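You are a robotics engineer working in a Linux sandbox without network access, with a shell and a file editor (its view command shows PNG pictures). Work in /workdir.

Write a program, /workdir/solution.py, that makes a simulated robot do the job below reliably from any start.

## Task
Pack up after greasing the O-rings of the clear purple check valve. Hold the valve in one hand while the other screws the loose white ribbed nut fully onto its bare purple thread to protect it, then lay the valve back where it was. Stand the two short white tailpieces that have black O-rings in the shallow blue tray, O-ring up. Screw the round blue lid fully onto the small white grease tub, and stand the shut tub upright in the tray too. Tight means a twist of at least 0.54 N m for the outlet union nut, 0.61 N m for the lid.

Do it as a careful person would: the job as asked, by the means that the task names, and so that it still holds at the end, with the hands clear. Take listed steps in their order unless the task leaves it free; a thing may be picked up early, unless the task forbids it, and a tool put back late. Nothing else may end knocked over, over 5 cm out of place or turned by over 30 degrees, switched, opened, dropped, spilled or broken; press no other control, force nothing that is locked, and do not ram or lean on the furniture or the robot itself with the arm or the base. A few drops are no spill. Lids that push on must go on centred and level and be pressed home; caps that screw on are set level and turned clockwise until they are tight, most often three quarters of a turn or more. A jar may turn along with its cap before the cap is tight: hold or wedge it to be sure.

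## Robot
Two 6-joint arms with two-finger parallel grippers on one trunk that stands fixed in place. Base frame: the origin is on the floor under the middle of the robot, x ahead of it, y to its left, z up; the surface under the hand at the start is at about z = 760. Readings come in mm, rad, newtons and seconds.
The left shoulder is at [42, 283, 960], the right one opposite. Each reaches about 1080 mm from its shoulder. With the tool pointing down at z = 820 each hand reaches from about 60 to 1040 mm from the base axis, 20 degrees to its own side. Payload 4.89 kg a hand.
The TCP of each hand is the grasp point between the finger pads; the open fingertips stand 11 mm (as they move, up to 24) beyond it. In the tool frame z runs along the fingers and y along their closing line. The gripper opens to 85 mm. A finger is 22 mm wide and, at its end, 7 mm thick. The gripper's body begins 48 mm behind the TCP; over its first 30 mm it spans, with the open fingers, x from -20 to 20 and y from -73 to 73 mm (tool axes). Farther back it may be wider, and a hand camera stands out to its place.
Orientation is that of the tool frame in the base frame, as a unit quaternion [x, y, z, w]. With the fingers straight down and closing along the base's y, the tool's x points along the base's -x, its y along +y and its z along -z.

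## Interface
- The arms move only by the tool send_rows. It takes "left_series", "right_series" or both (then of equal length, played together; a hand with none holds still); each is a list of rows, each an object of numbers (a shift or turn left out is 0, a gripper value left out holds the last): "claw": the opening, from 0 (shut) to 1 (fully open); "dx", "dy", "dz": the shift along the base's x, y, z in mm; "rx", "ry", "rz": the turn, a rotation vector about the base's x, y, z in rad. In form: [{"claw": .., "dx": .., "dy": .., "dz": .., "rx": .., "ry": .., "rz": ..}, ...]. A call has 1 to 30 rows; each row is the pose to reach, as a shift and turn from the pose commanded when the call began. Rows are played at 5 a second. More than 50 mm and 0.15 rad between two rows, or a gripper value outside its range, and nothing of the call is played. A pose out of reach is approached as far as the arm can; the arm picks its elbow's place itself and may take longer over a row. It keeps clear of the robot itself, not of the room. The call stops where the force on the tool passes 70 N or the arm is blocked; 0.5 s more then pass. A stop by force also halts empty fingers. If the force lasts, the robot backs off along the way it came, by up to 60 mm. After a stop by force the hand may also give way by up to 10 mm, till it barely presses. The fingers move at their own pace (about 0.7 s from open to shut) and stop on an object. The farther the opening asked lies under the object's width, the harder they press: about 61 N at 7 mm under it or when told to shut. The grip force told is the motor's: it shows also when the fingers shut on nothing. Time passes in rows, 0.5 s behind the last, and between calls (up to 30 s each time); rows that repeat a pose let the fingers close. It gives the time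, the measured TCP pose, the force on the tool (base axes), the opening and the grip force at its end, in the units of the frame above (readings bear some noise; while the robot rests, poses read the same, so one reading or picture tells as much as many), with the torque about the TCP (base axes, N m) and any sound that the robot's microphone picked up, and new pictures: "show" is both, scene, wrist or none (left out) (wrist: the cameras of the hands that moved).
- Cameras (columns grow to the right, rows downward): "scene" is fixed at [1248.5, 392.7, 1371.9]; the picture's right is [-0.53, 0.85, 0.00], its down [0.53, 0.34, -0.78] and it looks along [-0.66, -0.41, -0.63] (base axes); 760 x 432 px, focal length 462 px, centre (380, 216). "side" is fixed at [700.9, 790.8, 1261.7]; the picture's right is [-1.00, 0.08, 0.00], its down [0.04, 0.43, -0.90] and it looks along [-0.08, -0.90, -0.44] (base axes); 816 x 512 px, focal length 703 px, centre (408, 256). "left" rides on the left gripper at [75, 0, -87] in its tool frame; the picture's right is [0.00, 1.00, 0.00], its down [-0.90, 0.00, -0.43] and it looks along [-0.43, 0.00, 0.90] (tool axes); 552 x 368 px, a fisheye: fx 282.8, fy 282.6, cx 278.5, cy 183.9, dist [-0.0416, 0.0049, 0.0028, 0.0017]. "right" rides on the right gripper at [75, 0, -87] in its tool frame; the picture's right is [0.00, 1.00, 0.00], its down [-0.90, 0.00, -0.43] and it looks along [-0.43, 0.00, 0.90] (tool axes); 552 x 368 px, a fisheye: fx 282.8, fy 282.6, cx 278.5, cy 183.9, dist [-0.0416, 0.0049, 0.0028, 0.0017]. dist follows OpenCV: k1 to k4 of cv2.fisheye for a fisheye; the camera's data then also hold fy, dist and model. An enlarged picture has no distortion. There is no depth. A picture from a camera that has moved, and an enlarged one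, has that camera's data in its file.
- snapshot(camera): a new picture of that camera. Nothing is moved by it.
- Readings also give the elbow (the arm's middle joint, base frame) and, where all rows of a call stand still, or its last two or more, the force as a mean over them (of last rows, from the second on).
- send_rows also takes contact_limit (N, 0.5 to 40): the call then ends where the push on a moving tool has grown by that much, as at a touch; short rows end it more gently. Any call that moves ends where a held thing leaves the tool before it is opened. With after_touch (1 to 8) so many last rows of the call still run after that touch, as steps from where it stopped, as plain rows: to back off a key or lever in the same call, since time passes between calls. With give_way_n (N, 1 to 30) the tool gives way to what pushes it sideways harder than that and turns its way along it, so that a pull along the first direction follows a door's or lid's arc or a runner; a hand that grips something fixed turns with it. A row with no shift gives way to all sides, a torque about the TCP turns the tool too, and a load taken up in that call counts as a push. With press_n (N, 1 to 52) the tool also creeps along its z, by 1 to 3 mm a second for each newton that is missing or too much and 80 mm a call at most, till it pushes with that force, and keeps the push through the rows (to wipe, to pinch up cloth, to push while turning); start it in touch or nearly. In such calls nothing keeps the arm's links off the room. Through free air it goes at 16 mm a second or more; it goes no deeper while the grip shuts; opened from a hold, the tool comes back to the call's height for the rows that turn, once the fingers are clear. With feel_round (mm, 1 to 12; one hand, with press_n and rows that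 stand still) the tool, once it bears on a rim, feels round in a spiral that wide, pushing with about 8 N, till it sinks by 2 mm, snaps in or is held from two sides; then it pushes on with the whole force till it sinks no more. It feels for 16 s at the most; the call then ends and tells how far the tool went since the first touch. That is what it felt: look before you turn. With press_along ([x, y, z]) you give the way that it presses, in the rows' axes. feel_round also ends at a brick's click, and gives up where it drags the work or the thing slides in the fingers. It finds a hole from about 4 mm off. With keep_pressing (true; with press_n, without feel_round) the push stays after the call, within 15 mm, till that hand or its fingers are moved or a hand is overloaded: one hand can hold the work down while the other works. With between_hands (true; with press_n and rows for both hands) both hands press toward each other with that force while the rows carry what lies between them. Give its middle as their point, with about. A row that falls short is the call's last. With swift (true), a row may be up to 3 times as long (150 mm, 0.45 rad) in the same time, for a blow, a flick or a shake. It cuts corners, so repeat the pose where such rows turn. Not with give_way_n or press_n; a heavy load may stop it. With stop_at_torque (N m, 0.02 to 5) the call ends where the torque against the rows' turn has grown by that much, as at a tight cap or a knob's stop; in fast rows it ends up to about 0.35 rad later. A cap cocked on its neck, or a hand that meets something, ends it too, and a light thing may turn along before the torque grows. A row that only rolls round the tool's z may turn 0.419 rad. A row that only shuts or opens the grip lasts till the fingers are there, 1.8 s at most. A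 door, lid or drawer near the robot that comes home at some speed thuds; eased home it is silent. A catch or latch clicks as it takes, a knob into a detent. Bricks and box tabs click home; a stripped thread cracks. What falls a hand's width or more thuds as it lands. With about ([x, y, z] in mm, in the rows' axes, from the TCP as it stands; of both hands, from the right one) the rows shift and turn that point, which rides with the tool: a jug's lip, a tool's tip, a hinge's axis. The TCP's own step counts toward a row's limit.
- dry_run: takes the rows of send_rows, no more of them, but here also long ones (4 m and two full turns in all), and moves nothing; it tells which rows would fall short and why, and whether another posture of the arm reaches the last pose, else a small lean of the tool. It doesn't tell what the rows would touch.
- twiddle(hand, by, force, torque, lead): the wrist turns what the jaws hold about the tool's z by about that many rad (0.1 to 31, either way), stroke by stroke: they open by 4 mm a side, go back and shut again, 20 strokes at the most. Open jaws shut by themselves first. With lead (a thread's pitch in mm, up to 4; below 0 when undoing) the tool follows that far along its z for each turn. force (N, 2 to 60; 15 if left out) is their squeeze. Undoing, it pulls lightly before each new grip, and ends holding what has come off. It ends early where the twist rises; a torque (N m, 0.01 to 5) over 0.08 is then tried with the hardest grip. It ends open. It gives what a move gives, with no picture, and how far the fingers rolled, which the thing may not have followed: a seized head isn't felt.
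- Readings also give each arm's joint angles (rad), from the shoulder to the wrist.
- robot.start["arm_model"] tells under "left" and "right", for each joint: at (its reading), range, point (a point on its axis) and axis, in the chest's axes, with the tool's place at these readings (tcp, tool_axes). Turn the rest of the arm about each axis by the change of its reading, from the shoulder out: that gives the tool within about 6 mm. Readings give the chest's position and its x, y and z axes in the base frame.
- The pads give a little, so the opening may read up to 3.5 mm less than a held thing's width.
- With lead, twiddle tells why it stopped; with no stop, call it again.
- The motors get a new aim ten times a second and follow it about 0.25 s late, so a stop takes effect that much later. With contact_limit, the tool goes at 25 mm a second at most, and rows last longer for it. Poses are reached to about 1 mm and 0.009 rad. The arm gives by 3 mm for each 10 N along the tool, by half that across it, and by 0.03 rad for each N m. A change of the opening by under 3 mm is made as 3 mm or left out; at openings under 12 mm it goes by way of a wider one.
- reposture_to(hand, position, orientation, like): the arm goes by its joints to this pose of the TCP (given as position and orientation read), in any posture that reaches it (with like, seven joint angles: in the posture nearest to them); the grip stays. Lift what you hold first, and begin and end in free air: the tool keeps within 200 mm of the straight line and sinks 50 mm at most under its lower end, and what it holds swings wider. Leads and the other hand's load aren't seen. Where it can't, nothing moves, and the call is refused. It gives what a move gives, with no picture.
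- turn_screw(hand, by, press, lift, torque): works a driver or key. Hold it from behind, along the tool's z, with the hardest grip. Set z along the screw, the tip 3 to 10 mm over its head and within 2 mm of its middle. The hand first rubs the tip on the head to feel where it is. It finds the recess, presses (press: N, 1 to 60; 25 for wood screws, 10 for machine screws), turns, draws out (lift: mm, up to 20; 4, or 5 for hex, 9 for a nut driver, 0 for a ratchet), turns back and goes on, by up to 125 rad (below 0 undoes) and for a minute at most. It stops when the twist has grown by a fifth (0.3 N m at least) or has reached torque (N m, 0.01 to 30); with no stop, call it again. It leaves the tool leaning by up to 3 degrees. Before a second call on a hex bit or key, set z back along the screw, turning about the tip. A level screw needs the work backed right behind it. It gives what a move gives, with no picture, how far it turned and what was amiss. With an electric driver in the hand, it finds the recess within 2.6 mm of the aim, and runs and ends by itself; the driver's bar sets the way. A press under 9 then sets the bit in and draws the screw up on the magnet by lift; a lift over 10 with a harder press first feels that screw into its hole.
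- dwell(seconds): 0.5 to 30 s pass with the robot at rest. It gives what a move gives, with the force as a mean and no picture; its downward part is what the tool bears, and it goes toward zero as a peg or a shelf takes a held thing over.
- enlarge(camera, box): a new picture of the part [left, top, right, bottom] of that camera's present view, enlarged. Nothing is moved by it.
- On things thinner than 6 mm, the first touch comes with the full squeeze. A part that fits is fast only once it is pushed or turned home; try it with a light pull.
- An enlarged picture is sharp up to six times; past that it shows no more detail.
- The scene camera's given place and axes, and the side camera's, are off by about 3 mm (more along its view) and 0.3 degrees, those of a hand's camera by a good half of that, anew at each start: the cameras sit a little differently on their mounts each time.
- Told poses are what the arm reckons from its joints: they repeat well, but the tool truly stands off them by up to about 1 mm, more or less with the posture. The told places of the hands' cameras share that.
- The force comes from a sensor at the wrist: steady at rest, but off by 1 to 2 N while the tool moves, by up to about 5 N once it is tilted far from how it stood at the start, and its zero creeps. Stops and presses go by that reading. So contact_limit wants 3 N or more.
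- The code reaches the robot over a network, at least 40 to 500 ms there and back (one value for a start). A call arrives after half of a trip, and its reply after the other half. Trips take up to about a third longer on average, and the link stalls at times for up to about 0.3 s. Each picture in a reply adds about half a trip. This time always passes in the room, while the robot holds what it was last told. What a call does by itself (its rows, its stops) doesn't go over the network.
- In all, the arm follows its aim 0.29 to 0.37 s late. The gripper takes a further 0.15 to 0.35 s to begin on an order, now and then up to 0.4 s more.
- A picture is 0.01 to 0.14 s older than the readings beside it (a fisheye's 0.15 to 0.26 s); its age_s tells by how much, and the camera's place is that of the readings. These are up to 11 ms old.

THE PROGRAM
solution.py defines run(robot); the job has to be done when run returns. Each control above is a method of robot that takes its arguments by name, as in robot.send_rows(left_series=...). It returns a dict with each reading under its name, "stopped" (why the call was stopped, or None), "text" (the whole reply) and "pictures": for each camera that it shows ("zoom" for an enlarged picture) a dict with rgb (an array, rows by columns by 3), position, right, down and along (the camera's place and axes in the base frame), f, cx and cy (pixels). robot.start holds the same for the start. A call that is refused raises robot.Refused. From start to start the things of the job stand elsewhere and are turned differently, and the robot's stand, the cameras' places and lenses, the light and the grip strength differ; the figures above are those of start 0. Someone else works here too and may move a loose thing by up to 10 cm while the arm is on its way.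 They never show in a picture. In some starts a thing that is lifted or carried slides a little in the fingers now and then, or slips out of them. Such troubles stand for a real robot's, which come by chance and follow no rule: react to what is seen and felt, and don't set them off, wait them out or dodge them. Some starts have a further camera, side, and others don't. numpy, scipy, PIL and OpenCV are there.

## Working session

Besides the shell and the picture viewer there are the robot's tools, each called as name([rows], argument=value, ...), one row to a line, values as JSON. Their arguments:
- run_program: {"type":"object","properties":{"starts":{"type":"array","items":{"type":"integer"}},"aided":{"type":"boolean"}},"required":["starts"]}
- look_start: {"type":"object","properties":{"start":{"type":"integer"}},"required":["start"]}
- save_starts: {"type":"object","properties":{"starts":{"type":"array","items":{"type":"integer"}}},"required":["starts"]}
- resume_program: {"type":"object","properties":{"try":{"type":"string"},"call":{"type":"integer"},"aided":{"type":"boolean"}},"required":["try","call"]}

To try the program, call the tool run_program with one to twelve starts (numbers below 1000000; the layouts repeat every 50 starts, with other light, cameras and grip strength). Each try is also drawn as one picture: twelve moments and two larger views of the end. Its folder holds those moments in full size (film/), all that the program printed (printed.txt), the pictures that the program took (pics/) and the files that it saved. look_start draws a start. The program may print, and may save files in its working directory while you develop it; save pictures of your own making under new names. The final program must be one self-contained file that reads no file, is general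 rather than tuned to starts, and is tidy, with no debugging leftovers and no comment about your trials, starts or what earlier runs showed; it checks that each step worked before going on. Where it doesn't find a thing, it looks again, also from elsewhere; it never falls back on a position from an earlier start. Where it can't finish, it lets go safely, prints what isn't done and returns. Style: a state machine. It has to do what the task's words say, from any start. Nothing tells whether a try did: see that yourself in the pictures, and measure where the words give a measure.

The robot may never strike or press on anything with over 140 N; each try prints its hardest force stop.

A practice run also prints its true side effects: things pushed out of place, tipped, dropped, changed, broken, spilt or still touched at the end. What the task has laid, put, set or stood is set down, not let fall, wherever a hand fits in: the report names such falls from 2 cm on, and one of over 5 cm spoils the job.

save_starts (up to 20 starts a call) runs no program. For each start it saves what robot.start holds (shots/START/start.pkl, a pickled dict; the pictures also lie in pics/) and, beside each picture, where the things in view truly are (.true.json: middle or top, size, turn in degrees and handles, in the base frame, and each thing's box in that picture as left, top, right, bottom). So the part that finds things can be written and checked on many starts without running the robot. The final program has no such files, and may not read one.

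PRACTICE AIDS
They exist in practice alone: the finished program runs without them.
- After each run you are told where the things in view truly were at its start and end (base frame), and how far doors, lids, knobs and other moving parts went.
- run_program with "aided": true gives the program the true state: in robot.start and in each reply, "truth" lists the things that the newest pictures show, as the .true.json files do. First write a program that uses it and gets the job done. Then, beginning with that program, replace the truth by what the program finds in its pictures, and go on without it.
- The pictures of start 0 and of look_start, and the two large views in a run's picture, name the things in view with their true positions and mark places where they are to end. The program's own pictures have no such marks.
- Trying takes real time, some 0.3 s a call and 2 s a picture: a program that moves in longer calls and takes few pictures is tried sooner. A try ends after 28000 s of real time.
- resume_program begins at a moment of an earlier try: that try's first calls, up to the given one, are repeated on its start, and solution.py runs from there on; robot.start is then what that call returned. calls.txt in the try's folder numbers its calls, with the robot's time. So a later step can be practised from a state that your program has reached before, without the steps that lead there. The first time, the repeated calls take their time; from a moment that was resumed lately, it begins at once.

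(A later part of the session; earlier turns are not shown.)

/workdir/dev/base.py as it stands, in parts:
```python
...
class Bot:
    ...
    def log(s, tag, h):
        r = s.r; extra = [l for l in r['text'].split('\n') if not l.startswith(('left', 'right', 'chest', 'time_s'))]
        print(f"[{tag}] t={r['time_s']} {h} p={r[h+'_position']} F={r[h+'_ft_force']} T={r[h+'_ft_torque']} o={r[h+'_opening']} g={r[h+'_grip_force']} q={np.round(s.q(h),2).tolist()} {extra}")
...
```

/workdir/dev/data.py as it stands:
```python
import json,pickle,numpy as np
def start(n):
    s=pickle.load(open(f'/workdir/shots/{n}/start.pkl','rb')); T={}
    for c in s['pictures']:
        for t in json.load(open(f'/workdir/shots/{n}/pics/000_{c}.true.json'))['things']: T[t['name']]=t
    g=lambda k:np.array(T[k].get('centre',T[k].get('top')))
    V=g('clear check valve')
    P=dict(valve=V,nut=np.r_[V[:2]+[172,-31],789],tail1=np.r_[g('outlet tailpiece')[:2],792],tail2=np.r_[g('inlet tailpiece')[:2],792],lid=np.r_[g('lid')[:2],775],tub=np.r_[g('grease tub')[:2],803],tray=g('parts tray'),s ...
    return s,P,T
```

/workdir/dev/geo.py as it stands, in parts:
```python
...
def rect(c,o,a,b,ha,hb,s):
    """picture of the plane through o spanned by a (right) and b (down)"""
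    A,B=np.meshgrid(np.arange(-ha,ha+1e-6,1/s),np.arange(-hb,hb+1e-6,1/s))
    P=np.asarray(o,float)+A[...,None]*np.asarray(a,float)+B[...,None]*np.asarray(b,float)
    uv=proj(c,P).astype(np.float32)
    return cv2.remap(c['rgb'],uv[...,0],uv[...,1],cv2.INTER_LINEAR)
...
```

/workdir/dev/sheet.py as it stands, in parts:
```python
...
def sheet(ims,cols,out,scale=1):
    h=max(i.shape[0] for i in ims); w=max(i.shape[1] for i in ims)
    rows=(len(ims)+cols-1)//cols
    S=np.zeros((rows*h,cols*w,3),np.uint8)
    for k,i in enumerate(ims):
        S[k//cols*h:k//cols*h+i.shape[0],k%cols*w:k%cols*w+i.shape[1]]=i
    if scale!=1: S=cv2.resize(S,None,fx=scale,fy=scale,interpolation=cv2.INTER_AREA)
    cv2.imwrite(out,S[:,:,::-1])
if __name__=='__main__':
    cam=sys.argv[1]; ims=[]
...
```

View /workdir/view/a.png

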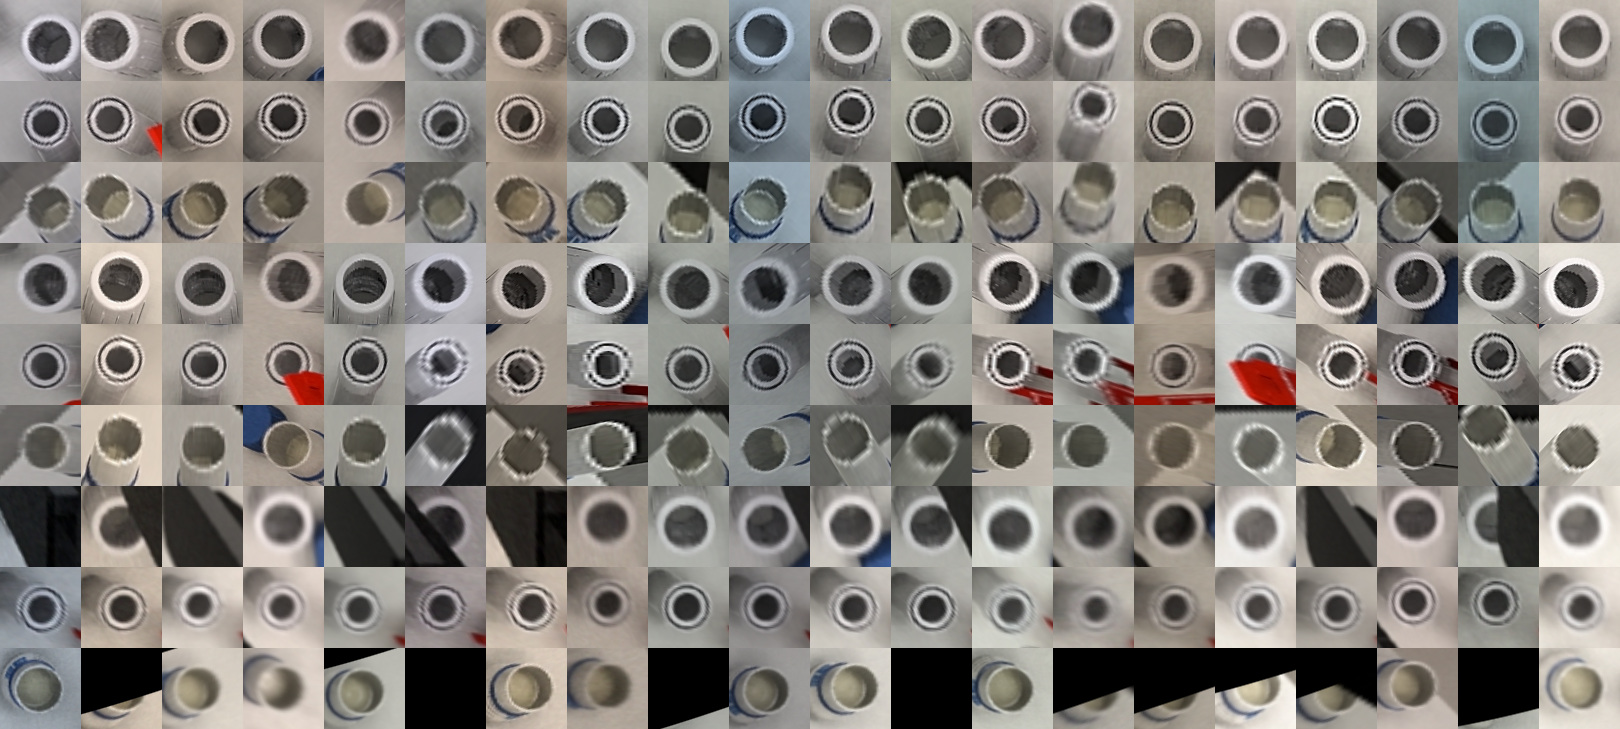

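```bash
cd /workdir; mkdir -p src; cat > src/a_head.py <<'E'
"""Pack up after greasing a check valve's O-rings.

The left hand holds the valve upright while the right screws the loose nut on, and lays it
back. The two tailpieces go into the tray. The left hand screws the lid onto the tub, tightens
it while the right holds the tub, and stands the tub in the tray.

Lengths are in mm, angles in rad, forces in N and torques in N m, all in the base frame.
"""
from collections import Counter, namedtuple

import cv2
import numpy as np
from scipy.spatial.transform import Rotation

X, Y, Z = np.eye(3)
TABLE = 760.0
BENCH = (200.0, 1200.0, -500.0, 500.0)      # x and y limits of the area that is searched


# ---------------------------------------------------------------- geometry

def unit(v):
    return v / np.linalg.norm(v, axis=-1, keepdims=True)


def rot(vector):
    return Rotation.from_rotvec(vector).as_matrix()


def rotvec(matrix):
    return Rotation.from_matrix(matrix).as_rotvec()


def angle(a, b):
    return np.arctan2(np.linalg.norm(np.cross(a, b)), a @ b)


def swing(a, b):
    """The shortest rotation that takes direction a to direction b."""
    normal = np.cross(a, b)
    if np.linalg.norm(normal) < 1e-9:
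        normal = np.cross(a, X if abs(a[0]) < 0.9 else Y)
    return rot(unit(normal) * angle(a, b))


def heading(yaw):
    return np.array([np.cos(yaw), np.sin(yaw), 0.0])


def bearing(v):
    return np.arctan2(v[1], v[0])


def level(point, height=0.0):
    """The point moved to that height above the table."""
    return np.array([point[0], point[1], TABLE + height])


def apart(a, b):
    return np.hypot(a[0] - b[0], a[1] - b[1])


def aim(yaw, tilt=0.0, camera_ahead=False):
    """Tool axes whose fingers lean by tilt from straight down toward the heading yaw."""
    axes = rot(Z * yaw) @ rot(-Y * tilt) @ np.diag([-1.0, 1.0, -1.0])
    return axes @ np.diag([-1.0, -1.0, 1.0]) if camera_ahead else axes


class Pose(namedtuple("Pose", "at axes")):
    """A place and its axes (as columns). A round part's origin is the middle of its foot."""

    @property
    def z(self):
        return self.axes[:, 2]

    def __mul__(self, other):
        return Pose(self.at + self.axes @ other.at, self.axes @ other.axes)

    def inverse(self):
        return Pose(-self.axes.T @ self.at, self.axes.T)

    def place(self, points):
        return self.at + np.asarray(points) @ self.axes.T

    def shifted(self, shift):
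        return Pose(self.at + shift, self.axes)

    def turned(self, turn, about):
        return Pose(about + turn @ (self.at - about), turn @ self.axes)


def standing(at, axis=Z):
    return Pose(np.asarray(at, float), swing(Z, axis))


E
cat > src/b_vision.py <<'E'
# ---------------------------------------------------------------- pictures

class View:
    """A picture with its camera, split into layers of log brightness and colour."""

    def __init__(self, picture, shift=0.0):
        self.picture = picture
        self.eye = np.asarray(picture["position"], float) + shift
        self.axes = np.array([picture["right"], picture["down"], picture["along"]], float)
        self.height, self.width = picture["rgb"].shape[:2]
        rgb = np.log(cv2.GaussianBlur(picture["rgb"].astype(np.float32), (0, 0), 0.8) + 10.0)
        light = rgb.mean(axis=2)
        r, g, b = np.moveaxis(rgb - np.median(rgb[light >= np.percentile(light, 65)], axis=0), 2, 0)
        self.layers = {"light": (r + g + b) / 3, "blue": b - r, "yellow": (r + g) / 2 - b,
                       "purple": np.minimum(r - g + 0.08, (b - g) / 2),
                       "colour": np.maximum(np.maximum(r, g), b) - np.minimum(np.minimum(r, g), b)}

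    def project(self, points):
        c = self.picture
        x, y, z = np.moveaxis((np.asarray(points) - self.eye) @ self.axes.T, -1, 0)
        if c.get("dist") is None:
            scale = 1.0 / np.maximum(z, 1e-3)
        else:
            r = np.hypot(x, y) + 1e-9
            t = np.minimum(np.arctan2(r, z), 1.5)
            scale = t * np.polyval(np.r_[np.asarray(c["dist"])[::-1], 1.0], t * t) / r
        return np.stack([c["cx"] + c["f"] * x * scale, c["cy"] + c.get("fy", c["f"]) * y * scale], -1)

    def pixels_per_mm(self, points):
        return self.picture["f"] / np.linalg.norm(np.asarray(points) - self.eye, axis=-1)

    def sample(self, layer, pixels):
        """The layer at a two-dimensional array of pixels; NaN outside of the picture."""
        pixels = np.clip(pixels, -10, 5000).astype(np.float32)
        return cv2.remap(self.layers[layer], pixels, None, cv2.INTER_LINEAR,
                         borderMode=cv2.BORDER_CONSTANT, borderValue=np.nan)


def grid(area, cell, height):
    x, y = np.meshgrid(np.arange(area[0], area[1], cell), np.arange(area[2], area[3], cell), indexing="ij")
    return np.stack([x, y, np.full_like(x, TABLE + height)], -1)


def around(point, reach):
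    return point[0] - reach, point[0] + reach, point[1] - reach, point[1] + reach


# How a standing part's top face looks: its height, and tests of the form (layer, radius a,
# radius b, none, full), met as layer(b) - layer(a) rises from none to full all round.
PATTERNS = {
    "nut": (29.0, [("light", 18, 25.5, 0.0, 0.25), ("light", 8, 25.5, 0.0, 0.25),
                   ("yellow", 10, 26, -0.07, -0.03), ("blue", 10, 26, -0.2, -0.1)]),
    "tailpiece": (32.0, [("light", 10, 17, 0.0, 0.35), ("light", 21, 17, -0.1, 0.1),
                         ("light", 3, 23.5, 0.0, 0.2), ("blue", 10, 24, -0.2, -0.1)]),
    "open tub": (43.0, [("yellow", 30, 8, 0.0, 0.08), ("yellow", 30, 16, 0.0, 0.05),
                        ("light", 19, 23, -0.04, 0.1)]),
    "lid": (15.0, [("blue", 40, 22, 0.1, 0.5), ("blue", 40, 8, 0.1, 0.5), ("blue", 31, 24, -0.1, 0.3)]),
    "tub": (46.5, [("blue", 40, 22, 0.1, 0.5), ("blue", 40, 8, 0.1, 0.5), ("blue", 31, 24, -0.1, 0.3)]),
}


def spot_round(view, kind, area, cell=2.0, count=4):
    """Places in the area where a part of this kind seems to stand, as (score, pose)."""
    height, tests = PATTERNS[kind]
    margin = int(np.ceil(41 / cell))
    points = grid(np.add(area, margin * cell * np.array([-1, 1, -1, 1])), cell, height)
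    pixels = view.project(points)
    inner = points[margin:-margin, margin:-margin]
    score = np.ones(inner.shape[:2], np.float32)
    for layer, a, b, none, full in tests:
        plane = cv2.GaussianBlur(view.sample(layer, pixels), (3, 3), 0.8 / cell)
        met = np.zeros_like(score)
        for turn in np.arange(16) * np.pi / 8:
            rings = []
            for radius in (a, b):
                i, j = margin + radius / cell * heading(turn)[:2]
                rings.append(cv2.warpAffine(plane, np.array([[1, 0, -j], [0, 1, -i]]), score.shape[::-1]))
            met += np.nan_to_num(np.clip((rings[1] - rings[0] - none) / (full - none), -1, 1)) / 16
        score *= np.maximum(met, 0)
    found = []
    smooth = cv2.GaussianBlur(score, (0, 0), 1.2 / cell)
    for _ in range(count):
        best = np.unravel_index(np.argmax(smooth), score.shape)
        if score[best] < 0.15:
            break
        found.append((float(score[best]), standing(level(inner[best]))))
        smooth[np.linalg.norm(inner - inner[best], axis=2) < 35] = score[best] = 0
    return found


def blobs(view, layer, threshold, area, height, gap):
    """The patches of a colour on a level plane, as the (x, y) of their cells of 2 by 2 mm."""
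    points = grid(area, 2.0, height)
    mask = (np.nan_to_num(view.sample(layer, view.project(points))) > threshold).astype(np.uint8)
    mask = cv2.morphologyEx(mask, cv2.MORPH_OPEN, np.ones((2, 2), np.uint8))
    mask = cv2.morphologyEx(mask, cv2.MORPH_CLOSE, cv2.getStructuringElement(cv2.MORPH_ELLIPSE, (gap, gap)))
    count, labels, stats, _ = cv2.connectedComponentsWithStats(mask)
    return [points[labels == i][:, :2].astype(np.float32) for i in range(1, count) if stats[i, cv2.CC_STAT_AREA] > 300]


def rectangle(cells):
    """Middle, length, width and heading of the smallest rectangle round the cells."""
    middle, (length, width), degrees = cv2.minAreaRect(cells)
    if length < width:
        return middle, width, length, np.radians(degrees + 90)
    return middle, length, width, np.radians(degrees)


def spot_tray(view, area):
    found = []
    for cells in blobs(view, "blue", 0.4, area, 12.0, 3):
        middle, length, width, yaw = rectangle(cells)
        score = np.exp(-((length - 175) / 35) ** 2 - ((width - 125) / 35) ** 2) * min(1, 4 * len(cells) / (length * width))
        found.append((score, Pose(level(middle), rot(Z * yaw))))
    return found


def spot_valve(view, area):
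    """Lying valves; which end is which is left to the outline."""
    found = []
    for cells in blobs(view, "purple", 0.06, area, 30.5, 15):
        middle, length, width, _ = rectangle(cells)
        yaw = bearing(np.linalg.eigh(np.cov(cells.T))[1][:, 1])
        score = np.exp(-((length - 120) / 50) ** 2 - ((width - 62) / 35) ** 2)
        found.append((score, standing(level(middle, 30.5), heading(yaw))))
    return found


def spot(view, kind, area):
    if kind == "tray":
        found = spot_tray(view, area)
    elif kind == "valve":
        found = spot_valve(view, area)
    else:
        found = spot_round(view, kind, area)
    return sorted((f for f in found if f[0] > 0.15), key=lambda f: -f[0])


E
cat > dev/t_coarse.py <<'E'
import sys,time; sys.path.insert(0,'/workdir/dev')
from data import *
exec(open('/workdir/src/a_head.py').read()+open('/workdir/src/b_vision.py').read())
cams=sys.argv[1].split(','); R={}
t0=time.time()
for n in range(0,40):
    s,P,T=start(n)
    for cam in cams:
        v=View(s['pictures'][cam])
        for kind,keys in (('nut',['nut']),('tailpiece',['tail1','tail2']),('open tub',['tub']),('lid',['lid']),('tray',['tray']),('valve',['valve'])):
            f=spot(v,kind,BENCH)
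            tr=[max([sc for sc,p in f if apart(p.at,P[k])<(30 if kind in('tray','valve') else 20)],default=0) for k in keys]
            fa=[(sc,p) for sc,p in f if min(apart(p.at,P[k]) for k in keys)>=(30 if kind in('tray','valve') else 20)]
            near=lambda p:min(P,key=lambda k:apart(p.at,P[k])) if min(apart(p.at,P[k]) for k in P)<50 else str(p.at[:2].astype(int))
            R.setdefault((cam,kind),[]).append((n,min(tr),fa[0][0] if fa else 0,near(fa[0][1]) if fa else ''))
for k,r in R.items():
    print(k,'true pct',np.round(np.percentile([x[1] for x in r],[0,10,25,50]),2),'missed',sum(x[1]==0 for x in r),'false',[(x[0],round(float(x[2]),2),x[3]) for x in sorted(r,key=lambda x:-x[2])[:4] if x[2]>0])
print(time.time()-t0)
E
python3 dev/t_coarse.py scene,side,right
```

```text
('scene', 'nut') true pct [0.   0.87 0.93 0.96] missed 1 false [(2, 0.95, '[1172  382]'), (28, 0.94, '[262  12]'), (6, 0.84, '[362  58]'), (35, 0.83, '[872 -30]')]
('scene', 'tailpiece') true pct [0.56 0.87 0.95 0.99] missed 0 false [(9, 0.42, '[274 -26]'), (15, 0.41, '[952 338]'), (26, 0.39, '[ 268 -392]'), (16, 0.36, '[912 302]')]
('scene', 'open tub') true pct [0.   0.69 0.87 0.97] missed 1 false [(32, 0.99, '[784 304]'), (21, 0.96, 'sign'), (3, 0.95, '[726 252]'), (13, 0.93, 'tub')]
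('scene', 'lid') true pct [0.   0.98 1.   1.  ] missed 1 false [(21, 1.0, 'lid'), (13, 0.19, '[942 -12]'), (35, 0.16, '[844  98]'), (22, 0.15, '[914  28]')]
('scene', 'tray') true pct [0.86 0.94 0.96 0.97] missed 0 false [(21, 0.18, '[912 464]')]
('scene', 'valve') true pct [0.32 0.4  0.68 0.84] missed 0 false []
('side', 'nut') true pct [0.88 0.96 0.99 1.  ] missed 0 false [(34, 0.98, '[1132  278]'), (2, 0.86, '[928 304]'), (0, 0.85, '[ 322 -252]'), (35, 0.85, '[964 326]')]
('side', 'tailpiece') true pct [0.   0.47 0.66 0.78] missed 3 false [(19, 0.46, '[674 -70]'), (2, 0.36, '[920 304]'), (35, 0.35, '[956 334]'), (6, 0.35, '[752   4]')]
('side', 'open tub') true pct [0.   0.   0.39 0.81] missed 8 false [(1, 0.94, '[696 240]'), (30, 0.9, '[716 306]'), (5, 0.88, '[704 284]'), (0, 0.88, 'sign')]
('side', 'lid') true pct [0.   0.4  0.51 0.66] missed 2 false [(6, 0.46, '[666 376]'), (9, 0.35, '[876  74]'), (32, 0.34, 'lid'), (19, 0.32, 'lid')]
('side', 'tray') true pct [0.28 0.37 0.42 0.62] missed 0 false []
('side', 'valve') true pct [0. 0. 0. 0.] missed 35 false [(22, 0.34, 'valve'), (32, 0.16, '[661 -43]')]
('right', 'nut') true pct [0.   0.   0.   0.85] missed 15 false [(31, 0.84, '[1134  474]'), (22, 0.82, 'tail2'), (2, 0.82, '[1058  398]'), (5, 0.82, '[1098  436]')]
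('right', 'tailpiece') true pct [0.   0.63 0.68 0.82] missed 1 false [(34, 0.38, 'tray'), (6, 0.35, 'nut'), (36, 0.35, '[830  -2]'), (1, 0.34, '[ 906 -472]')]
('right', 'open tub') true pct [0.   0.   0.   0.88] missed 16 false [(2, 1.0, '[752 218]'), (31, 0.98, '[828 306]'), (6, 0.97, '[880 288]'), (32, 0.97, '[822 288]')]
('right', 'lid') true pct [0.24 0.53 0.89 0.97] missed 0 false [(0, 0.62, '[872  56]'), (34, 0.62, '[864 -18]'), (36, 0.55, '[994  -2]'), (9, 0.53, '[906 -74]')]
('right', 'tray') true pct [0. 0. 0. 0.] missed 24 false [(37, 0.24, 'tray')]
('right', 'valve') true pct [0.   0.   0.91 0.96] missed 5 false [(6, 0.96, 'valve'), (0, 0.92, 'valve')]
117.60708522796631
```

```bash
cd /workdir; sed -i 's|"yellow": (r + g) / 2 - b,|"yellow": np.minimum(r, g) - b,|' src/b_vision.py
cat > src/c_fit.py <<'E'
# ---------------------------------------------------------------- outlines

# An edge of a round part. "face" is a circle on an end face, "rim" the part of an end's border
# that stands out against the background, "flank" the two sides of a cylinder. `more` is the way
# the end faces (+1 or -1), or where the flank ends. `sign` tells whether the layer rises (+1)
# or falls (-1) outward across the edge, or may do either (0).
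Edge = namedtuple("Edge", "shape height more radius layer sign")

OUTLINES = {
    "nut": [Edge("face", 29.0, 1, 22.0, "light", 1)],
    "held nut": [Edge("face", 29.0, 1, 22.0, "light", 0), Edge("rim", 0.0, -1, 29.5, "light", 0),
                 Edge("rim", 27.0, 1, 29.0, "light", 0)],
    "tailpiece": [Edge("face", 32.0, 1, 14.4, "light", 1), Edge("face", 32.0, 1, 19.3, "light", -1),
                  Edge("face", 32.0, 1, 22.3, "light", 1)],
    "open tub": [Edge("face", 43.0, 1, 21.8, "light", 1), Edge("rim", 43.0, 1, 24.3, "light", -1)],
    "lid": [Edge("rim", 14.5, 1, 26.7, "blue", -1), Edge("rim", 0.0, -1, 26.7, "blue", -1),
            Edge("flank", 2.0, 13.0, 26.7, "blue", -1)],
    "tub": [Edge("rim", 46.0, 1, 26.7, "blue", -1), Edge("rim", 31.5, -1, 26.7, "blue", -1)],
    "valve": [Edge("flank", -32.0, 32.0, 30.0, "light", 1), Edge("flank", 46.0, 62.0, 25.3, "light", 1),
              Edge("flank", 37.0, 42.0, 21.0, "light", 1), Edge("flank", -42.0, -37.0, 21.0, "light", 1),
              Edge("rim", 63.5, 1, 25.0, "light", 1)],
    "valve end": [Edge("rim", 63.5, 1, 25.0, "light", 1)],
    "tray": [Edge("tray", 20.0, 1, (85.0, 60.0), "blue", -1), Edge("tray", 0.0, -1, (85.0, 60.0), "blue", -1)],
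}

Fit = namedtuple("Fit", "pose support")


def edge_points(edge, eye):
    """Points, tangents and outward normals of what shows of an edge, in the part's axes."""
    if edge.shape == "flank":
        half = np.arccos(min(1.0, edge.radius / np.hypot(eye[0], eye[1])))
        heights = np.arange(edge.height, edge.more + 0.1, 2.5)
        normals = np.repeat([heading(bearing(eye) + half), heading(bearing(eye) - half)], len(heights), axis=0)
        return normals * edge.radius + np.tile(heights, 2)[:, None] * Z, np.tile(Z, (len(normals), 1)), normals
    if edge.shape == "tray":
        normals = np.repeat([X, Y, -X, -Y], 15, axis=0)
        points = (normals + np.cross(Z, normals) * np.tile(np.linspace(-0.8, 0.8, 15), 4)[:, None]) * [*edge.radius, 0]
    else:
        normals = np.array([heading(a) for a in np.arange(60) * np.pi / 30])
        points = normals * edge.radius
    points = points + edge.height * Z
    face_shows = (eye[2] - edge.height) * edge.more > 0
    wall_shows = np.sum(normals * (eye - points), axis=1) > 0
    shows = np.full(len(points), face_shows) if edge.shape == "face" else wall_shows != face_shows
    return points[shows], np.cross(Z, normals)[shows], normals[shows]


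def find_edges(view, kind, pose, reach, hidden):
    """Outline points, their normals in the picture, and how far (mm) along these the edge lies."""
    eye = pose.inverse().place(view.eye)
    step = min(0.25, reach / 8)
    steps = np.arange(-reach - 3 * step, reach + 3.01 * step, step)
    rows = []
    for edge in OUTLINES[kind]:
        points, tangents, normals = edge_points(edge, eye)
        if hidden is not None:
            keep = ~hidden(pose.place(points))
            points, tangents, normals = points[keep], tangents[keep], normals[keep]
        if not len(points):
            continue
        world = pose.place(points)
        pixels = view.project(world)
        across = unit((view.project(pose.place(points + 0.05 * tangents)) - pixels) @ [[0.0, 1.0], [-1.0, 0.0]] + 1e-12)
        across *= np.sign(np.sum(across * (view.project(pose.place(points + 0.05 * normals)) - pixels), axis=1))[:, None]
        scale = view.pixels_per_mm(world)
        profile = view.sample(edge.layer, pixels[:, None] + steps[:, None] * (across * scale[:, None])[:, None])
        slope = cv2.GaussianBlur(np.gradient(profile, step, axis=1), (0, 1), 0.2 / step)
        inside = ~np.isnan(slope[:, len(steps) // 2])
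        slope = np.nan_to_num(np.abs(slope) if edge.sign == 0 else slope * edge.sign)
        peaks = np.zeros_like(slope)
        peaks[:, 1:-1] = np.where((slope[:, 1:-1] >= slope[:, :-2]) & (slope[:, 1:-1] > slope[:, 2:]), slope[:, 1:-1], 0)
        best = np.argmax(np.sqrt(np.maximum(peaks, 0)) * np.exp(-0.5 * (steps / reach) ** 2), axis=1).clip(1, len(steps) - 2)
        before, top, after = (slope[np.arange(len(best)), best + k] for k in (-1, 0, 1))
        offset = steps[best] + step * np.clip(0.5 * (after - before) / (2 * top - before - after + 1e-9), -1, 1)
        offset[peaks[np.arange(len(best)), best] < 0.035] = np.nan
        rows.append((world[inside], across[inside] / scale[inside, None], offset[inside]))
    return [np.concatenate(column) for column in zip(*rows)]


def fit(view, kind, guess, play, frame=np.eye(3), reach=5.0, hidden=None, close=0.6):
    """Move the part from the guess till its outline lies on the picture's edges.

    play: how far it is likely to be off, along and about the axes of frame. The support is
    the share of the outline that has an edge closer than `close`.
    """
    play = np.asarray(play, float)
    change = np.zeros(6)

    def posed(c):
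        return Pose(guess.at + frame @ c[:3], rot(frame @ c[3:]) @ guess.axes)

    for width in np.geomspace(reach, 1.5 * close, 6):
        pose = posed(change)
        world, across, offset = find_edges(view, kind, pose, width, hidden)
        seen = ~np.isnan(offset)
        if seen.sum() < 15:
            return Fit(guess, 0.0)
        world, across, offset = world[seen], across[seen], offset[seen]
        moves = [np.tile(axis, (len(world), 1)) for axis in frame.T] + [np.cross(axis, world - pose.at) for axis in frame.T]
        pixels = view.project(world)
        slopes = np.stack([np.sum((view.project(world + 1e-3 * m) - pixels) * across, axis=1) / 1e-3 for m in moves], 1) * play
        step = np.zeros(6)
        for _ in range(6):
            weight = 20.0 / len(offset) / (0.15 * width) ** 2 / (1 + ((offset - slopes @ step) / (0.4 * width)) ** 2) ** 2
            step = np.linalg.solve(slopes.T @ (slopes * weight[:, None]) + np.eye(6),
                                   slopes.T @ (weight * offset) - change / np.maximum(play, 1e-9))
        change = change + step * play
    pose = posed(change)
    offset = find_edges(view, kind, pose, 2.5 * close, hidden)[2]
    return Fit(pose, float(np.sum(np.abs(np.nan_to_num(offset, nan=9.0)) < close) / max(len(offset), 30)))


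E
cat > dev/t_fit0.py <<'E'
import sys,time; sys.path.insert(0,'/workdir/dev')
from data import *; from sheet import sheet
exec(''.join(open(f'/workdir/src/{f}.py').read() for f in ('a_head','b_vision','c_fit')))
def draw(v,kind,pose):
    im=v.picture['rgb'].copy()
    for e in OUTLINES[kind]:
        p=edge_points(e,pose.inverse().place(v.eye))[0]
        if len(p):
            for u in v.project(pose.place(p)): cv2.circle(im,(int(u[0]*8),int(u[1]*8)),10,(255,0,0),-1,cv2.LINE_AA,3)
    return im
if __name__=='__main__':
    o=pickle.load(open('runs/003_start0/out.pkl','rb')); ims=[]
    for k,kind,P in (('nut','nut',(863,-85)),('tail','tailpiece',(820,-184)),('tub','open tub',(586,-197)),('lid','lid',(587,120)),('valve','valve',(691,-54))):
      for pre in ('wrist_','zoom_'):
        v=View(o[pre+k]); t=time.time()
        f=spot(v,kind,around(P,120)); g=f[0][1]
        gs=[g] if kind!='valve' else [standing(g.at-8*s*g.z,s*g.z) for s in (1,-1)]
        r=[fit(v,kind,g,[8,8,2,0,0,0.2*(kind=='valve')],close=0.6 if kind!='valve' else 1.0) for g in gs]
        print(pre,kind,round(f[0][0],2),g.at,[(x.pose.at.round(1),x.pose.z.round(3),round(x.support,2)) for x in r],round(time.time()-t,2))
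        if pre=='zoom_': ims.append(cv2.resize(draw(v,kind,max(r,key=lambda x:x.support).pose),(330,330),interpolation=cv2.INTER_AREA))
    sheet(ims,5,'view/a.png')
E
python3 dev/t_fit0.py
```

```text
wrist_ nut 1.0 [863. -87. 760.] [(array([863.5, -86.4, 759.6]), array([0., 0., 1.]), 1.0)] 0.04
zoom_ nut 1.0 [863. -85. 760.] [(array([863. , -86. , 761.8]), array([0., 0., 1.]), 0.93)] 0.03
wrist_ tailpiece 1.0 [ 820. -186.  760.] [(array([ 822. , -185.4,  756.2]), array([0., 0., 1.]), 0.67)] 0.05
zoom_ tailpiece 1.0 [ 822. -184.  760.] [(array([ 820.9, -185. ,  761. ]), array([0., 0., 1.]), 1.0)] 0.04
wrist_ open tub 1.0 [ 586. -199.  760.] [(array([ 587. , -198.9,  759.4]), array([0., 0., 1.]), 0.91)] 0.03
zoom_ open tub 1.0 [ 588. -199.  760.] [(array([ 587. , -198.6,  761. ]), array([0., 0., 1.]), 0.97)] 0.03
wrist_ lid 1.0 [585. 120. 760.] [(array([586.7, 119.8, 757.9]), array([0., 0., 1.]), 0.86)] 0.04
zoom_ lid 1.0 [587. 120. 760.] [(array([585.7, 120.7, 762.6]), array([0., 0., 1.]), 0.9)] 0.04
wrist_ valve 0.98 [710.29888916 -47.57734299 790.5       ] [(array([722.2, -42.5, 792. ]), array([-0.912, -0.41 ,  0.   ]), 0.47), (array([703.2, -51.4, 789.3]), array([ 0.923,  0.384, -0.   ]), 0.48)] 0.04
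zoom_ valve 0.97 [710.47937012 -47.04638672 790.5       ] [(array([722. , -42.9, 790.5]), array([-0.916, -0.402,  0.   ]), 0.54), (array([703.5, -51.2, 788.4]), array([ 0.932,  0.362, -0.   ]), 0.42)] 0.03
```

View /workdir/view/a.png

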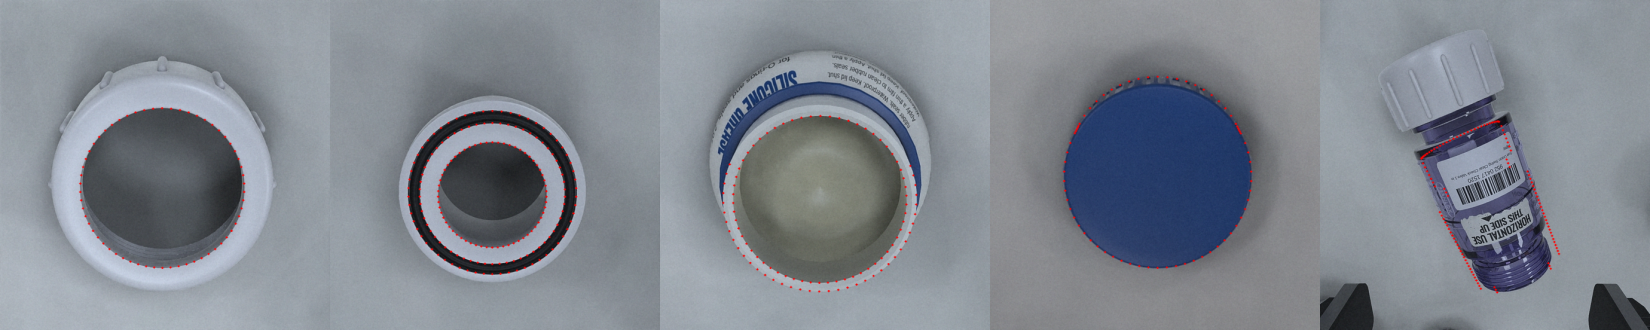

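```bash
cd /workdir; cat >> dev/data.py <<'E'
import cv2,glob
def pic(run,name):
    f=glob.glob(f'/workdir/runs/{run}/pics/{name}.json')[0]
    c={k:(np.array(v) if isinstance(v,list) else v) for k,v in json.load(open(f)).items()}
    c['rgb']=cv2.imread(f[:-4]+'png')[:,:,::-1].copy(); return c
E
python3 - <<'E'
import sys; sys.path.insert(0,'dev')
from data import *; from geo import *; from sheet import sheet
c=pic('004*','023_zoom'); V=np.array([640.5,20,950]); d=V-c['position']; d[2]=0; d/=np.linalg.norm(d)
a=grid(rect(c,V+[0,0,60],(d[1],-d[0],0),(0,0,-1),40,45,6),40,45,6)
c=pic('004*','006_left'); d=V-c['position']; d[2]=0; d/=np.linalg.norm(d)
b=grid(rect(c,V+[0,0,-30],(d[1],-d[0],0),(0,0,-1),45,60,4.5),45,60,4.5)
c=pic('004*','009_zoom')
e=grid(rect(c,V+[0,0,63.5],(0,1,0),(1,0,0),40,45,6),40,45,6)
sheet([a,b,e],3,'view/a.png'); print(c['position'],pic('004*','023_zoom')['position'],pic('004*','006_left')['position'])
E
```

```text
[ 585.4   19.5 1192.8] [ 700.9  790.8 1261.7] [568.   70.8 885.4]
```

View /workdir/view/a.png

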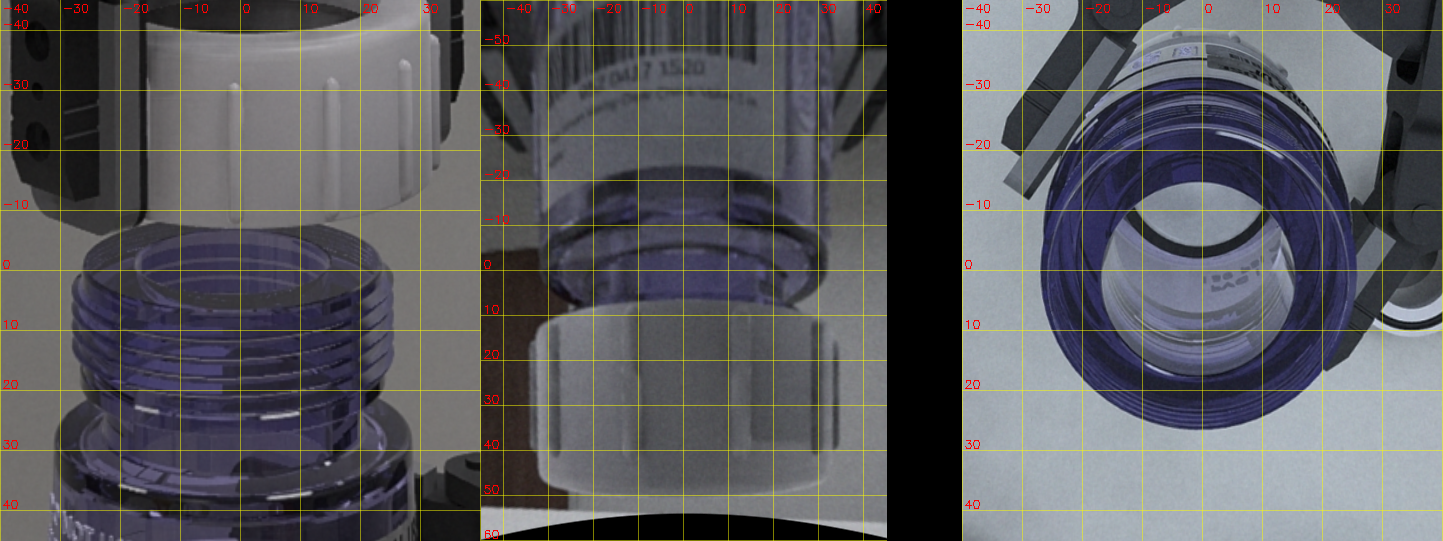

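```bash
cd /workdir; python3 - <<'E'
p='src/c_fit.py'; s=open(p).read()
s=s.replace('''Edge("flank", 46.0, 62.0, 25.3, "light", 1),''','''Edge("flank", 46.0, 60.0, 26.2, "light", 1),''')
s=s.replace('''              Edge("rim", 63.5, 1, 25.0, "light", 1)],
    "valve end": [Edge("rim", 63.5, 1, 25.0, "light", 1)],''','''              Edge("rim", 62.0, 1, 25.5, "light", 1)],
    "valve end": [Edge("rim", 60.5, 1, 26.5, "light", 1), Edge("face", 63.0, 1, 16.0, "light", -1)],''')
s+='''def purple_share(view, valve, start, end):
    """How much of the valve's near side is purple between two places along its axis."""
    eye = valve.inverse().place(view.eye)
    points = [[22.0 * heading(bearing(eye) + a) + s * Z for a in np.linspace(-0.8, 0.8, 9)]
              for s in np.linspace(start, end, 7)]
    return float(np.mean(np.nan_to_num(view.sample("purple", view.project(valve.place(points)))) > 0.06))


def measure(view, kind, guess):
    """Fit a thing that rests on the table, or in the tray, near the guess."""
    if kind == "tray":
        return fit(view, kind, guess, [10, 10, 1, 0, 0, 0.1], reach=14.0, close=1.2)
    if kind != "valve":
        return fit(view, kind, guess, [6, 6, 2, 0, 0, 0], reach=4.0)
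    fits = []
    for way in (guess.z, -guess.z):
        for back in np.arange(-24.0, 33.0, 8.0):
            pose, support = fit(view, kind, standing(guess.at - back * way, way), [8, 8, 1, 0, 0, 0.15], close=1.0)
            ends = purple_share(view, pose, 48, 60) - purple_share(view, pose, -72, -54)
            fits.append(Fit(pose, support * np.clip(0.3 + ends, 0, 1)))
    return max(fits, key=lambda f: f.support)


'''
open(p,'w').write(s)
E
python3 - <<'E'
import sys; sys.path.insert(0,'dev')
from t_fit0 import *
o=pickle.load(open('runs/003_start0/out.pkl','rb'))
for pre in ('wrist_','zoom_'):
    v=View(o[pre+'valve']); t=time.time(); g=spot(v,'valve',BENCH)[0][1]; x=measure(v,'valve',g); print(x.pose.at.round(1),np.degrees(bearing(x.pose.z)),x.support,time.time()-t)
for n in range(12):
    s,P,T=start(n)
    for c in ('right','left'):
        v=View(s['pictures'][c]); f=spot(v,'valve',BENCH)
        if f and f[0][0]>0.8: x=measure(v,'valve',f[0][1]); print(n,c,(x.pose.at-P['valve']).round(1),round(np.degrees(bearing(x.pose.z)),1),round(x.support,2))
E
```

```text
[692.7 -54.9 790.5] 21.15643505358213 0.8557692307692307 0.36529016494750977
[693.  -54.6 790.6] 21.159132280690827 0.8653846153846154 0.28847646713256836
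0 right [ 1.8  0.8 -0.6] 20.6 0.72
1 right [ 0.7  1.8 -1.1] 20.0 0.76
2 right [-1.2 -3.2 -1.4] 21.8 0.76
3 right [-2.3  1.  -1. ] 20.8 0.52
4 right [ 0.8 -2.4 -1.6] 20.6 0.73
4 left [ 0.4  1.5 -0.5] 21.6 0.72
5 right [ 0.5 -1.2 -1.2] 20.5 0.76
5 left [ 1.6 -1.  -1.5] 23.5 0.67
6 right [ 0.5  4.4 -1.2] 22.5 0.75
7 right [27.7 10.2 -0.9] -165.8 0.18
8 right [22.1  6.4 -1. ] -161.8 0.4
8 left [-2.9 -1.5 -1.2] 19.6 0.7
9 right [ 1.  -2.3 -1.7] 22.1 0.7
9 left [-1.  -2.5 -1. ] 21.2 0.73
11 right [-0.1  1.3 -0.4] 20.1 0.59
```

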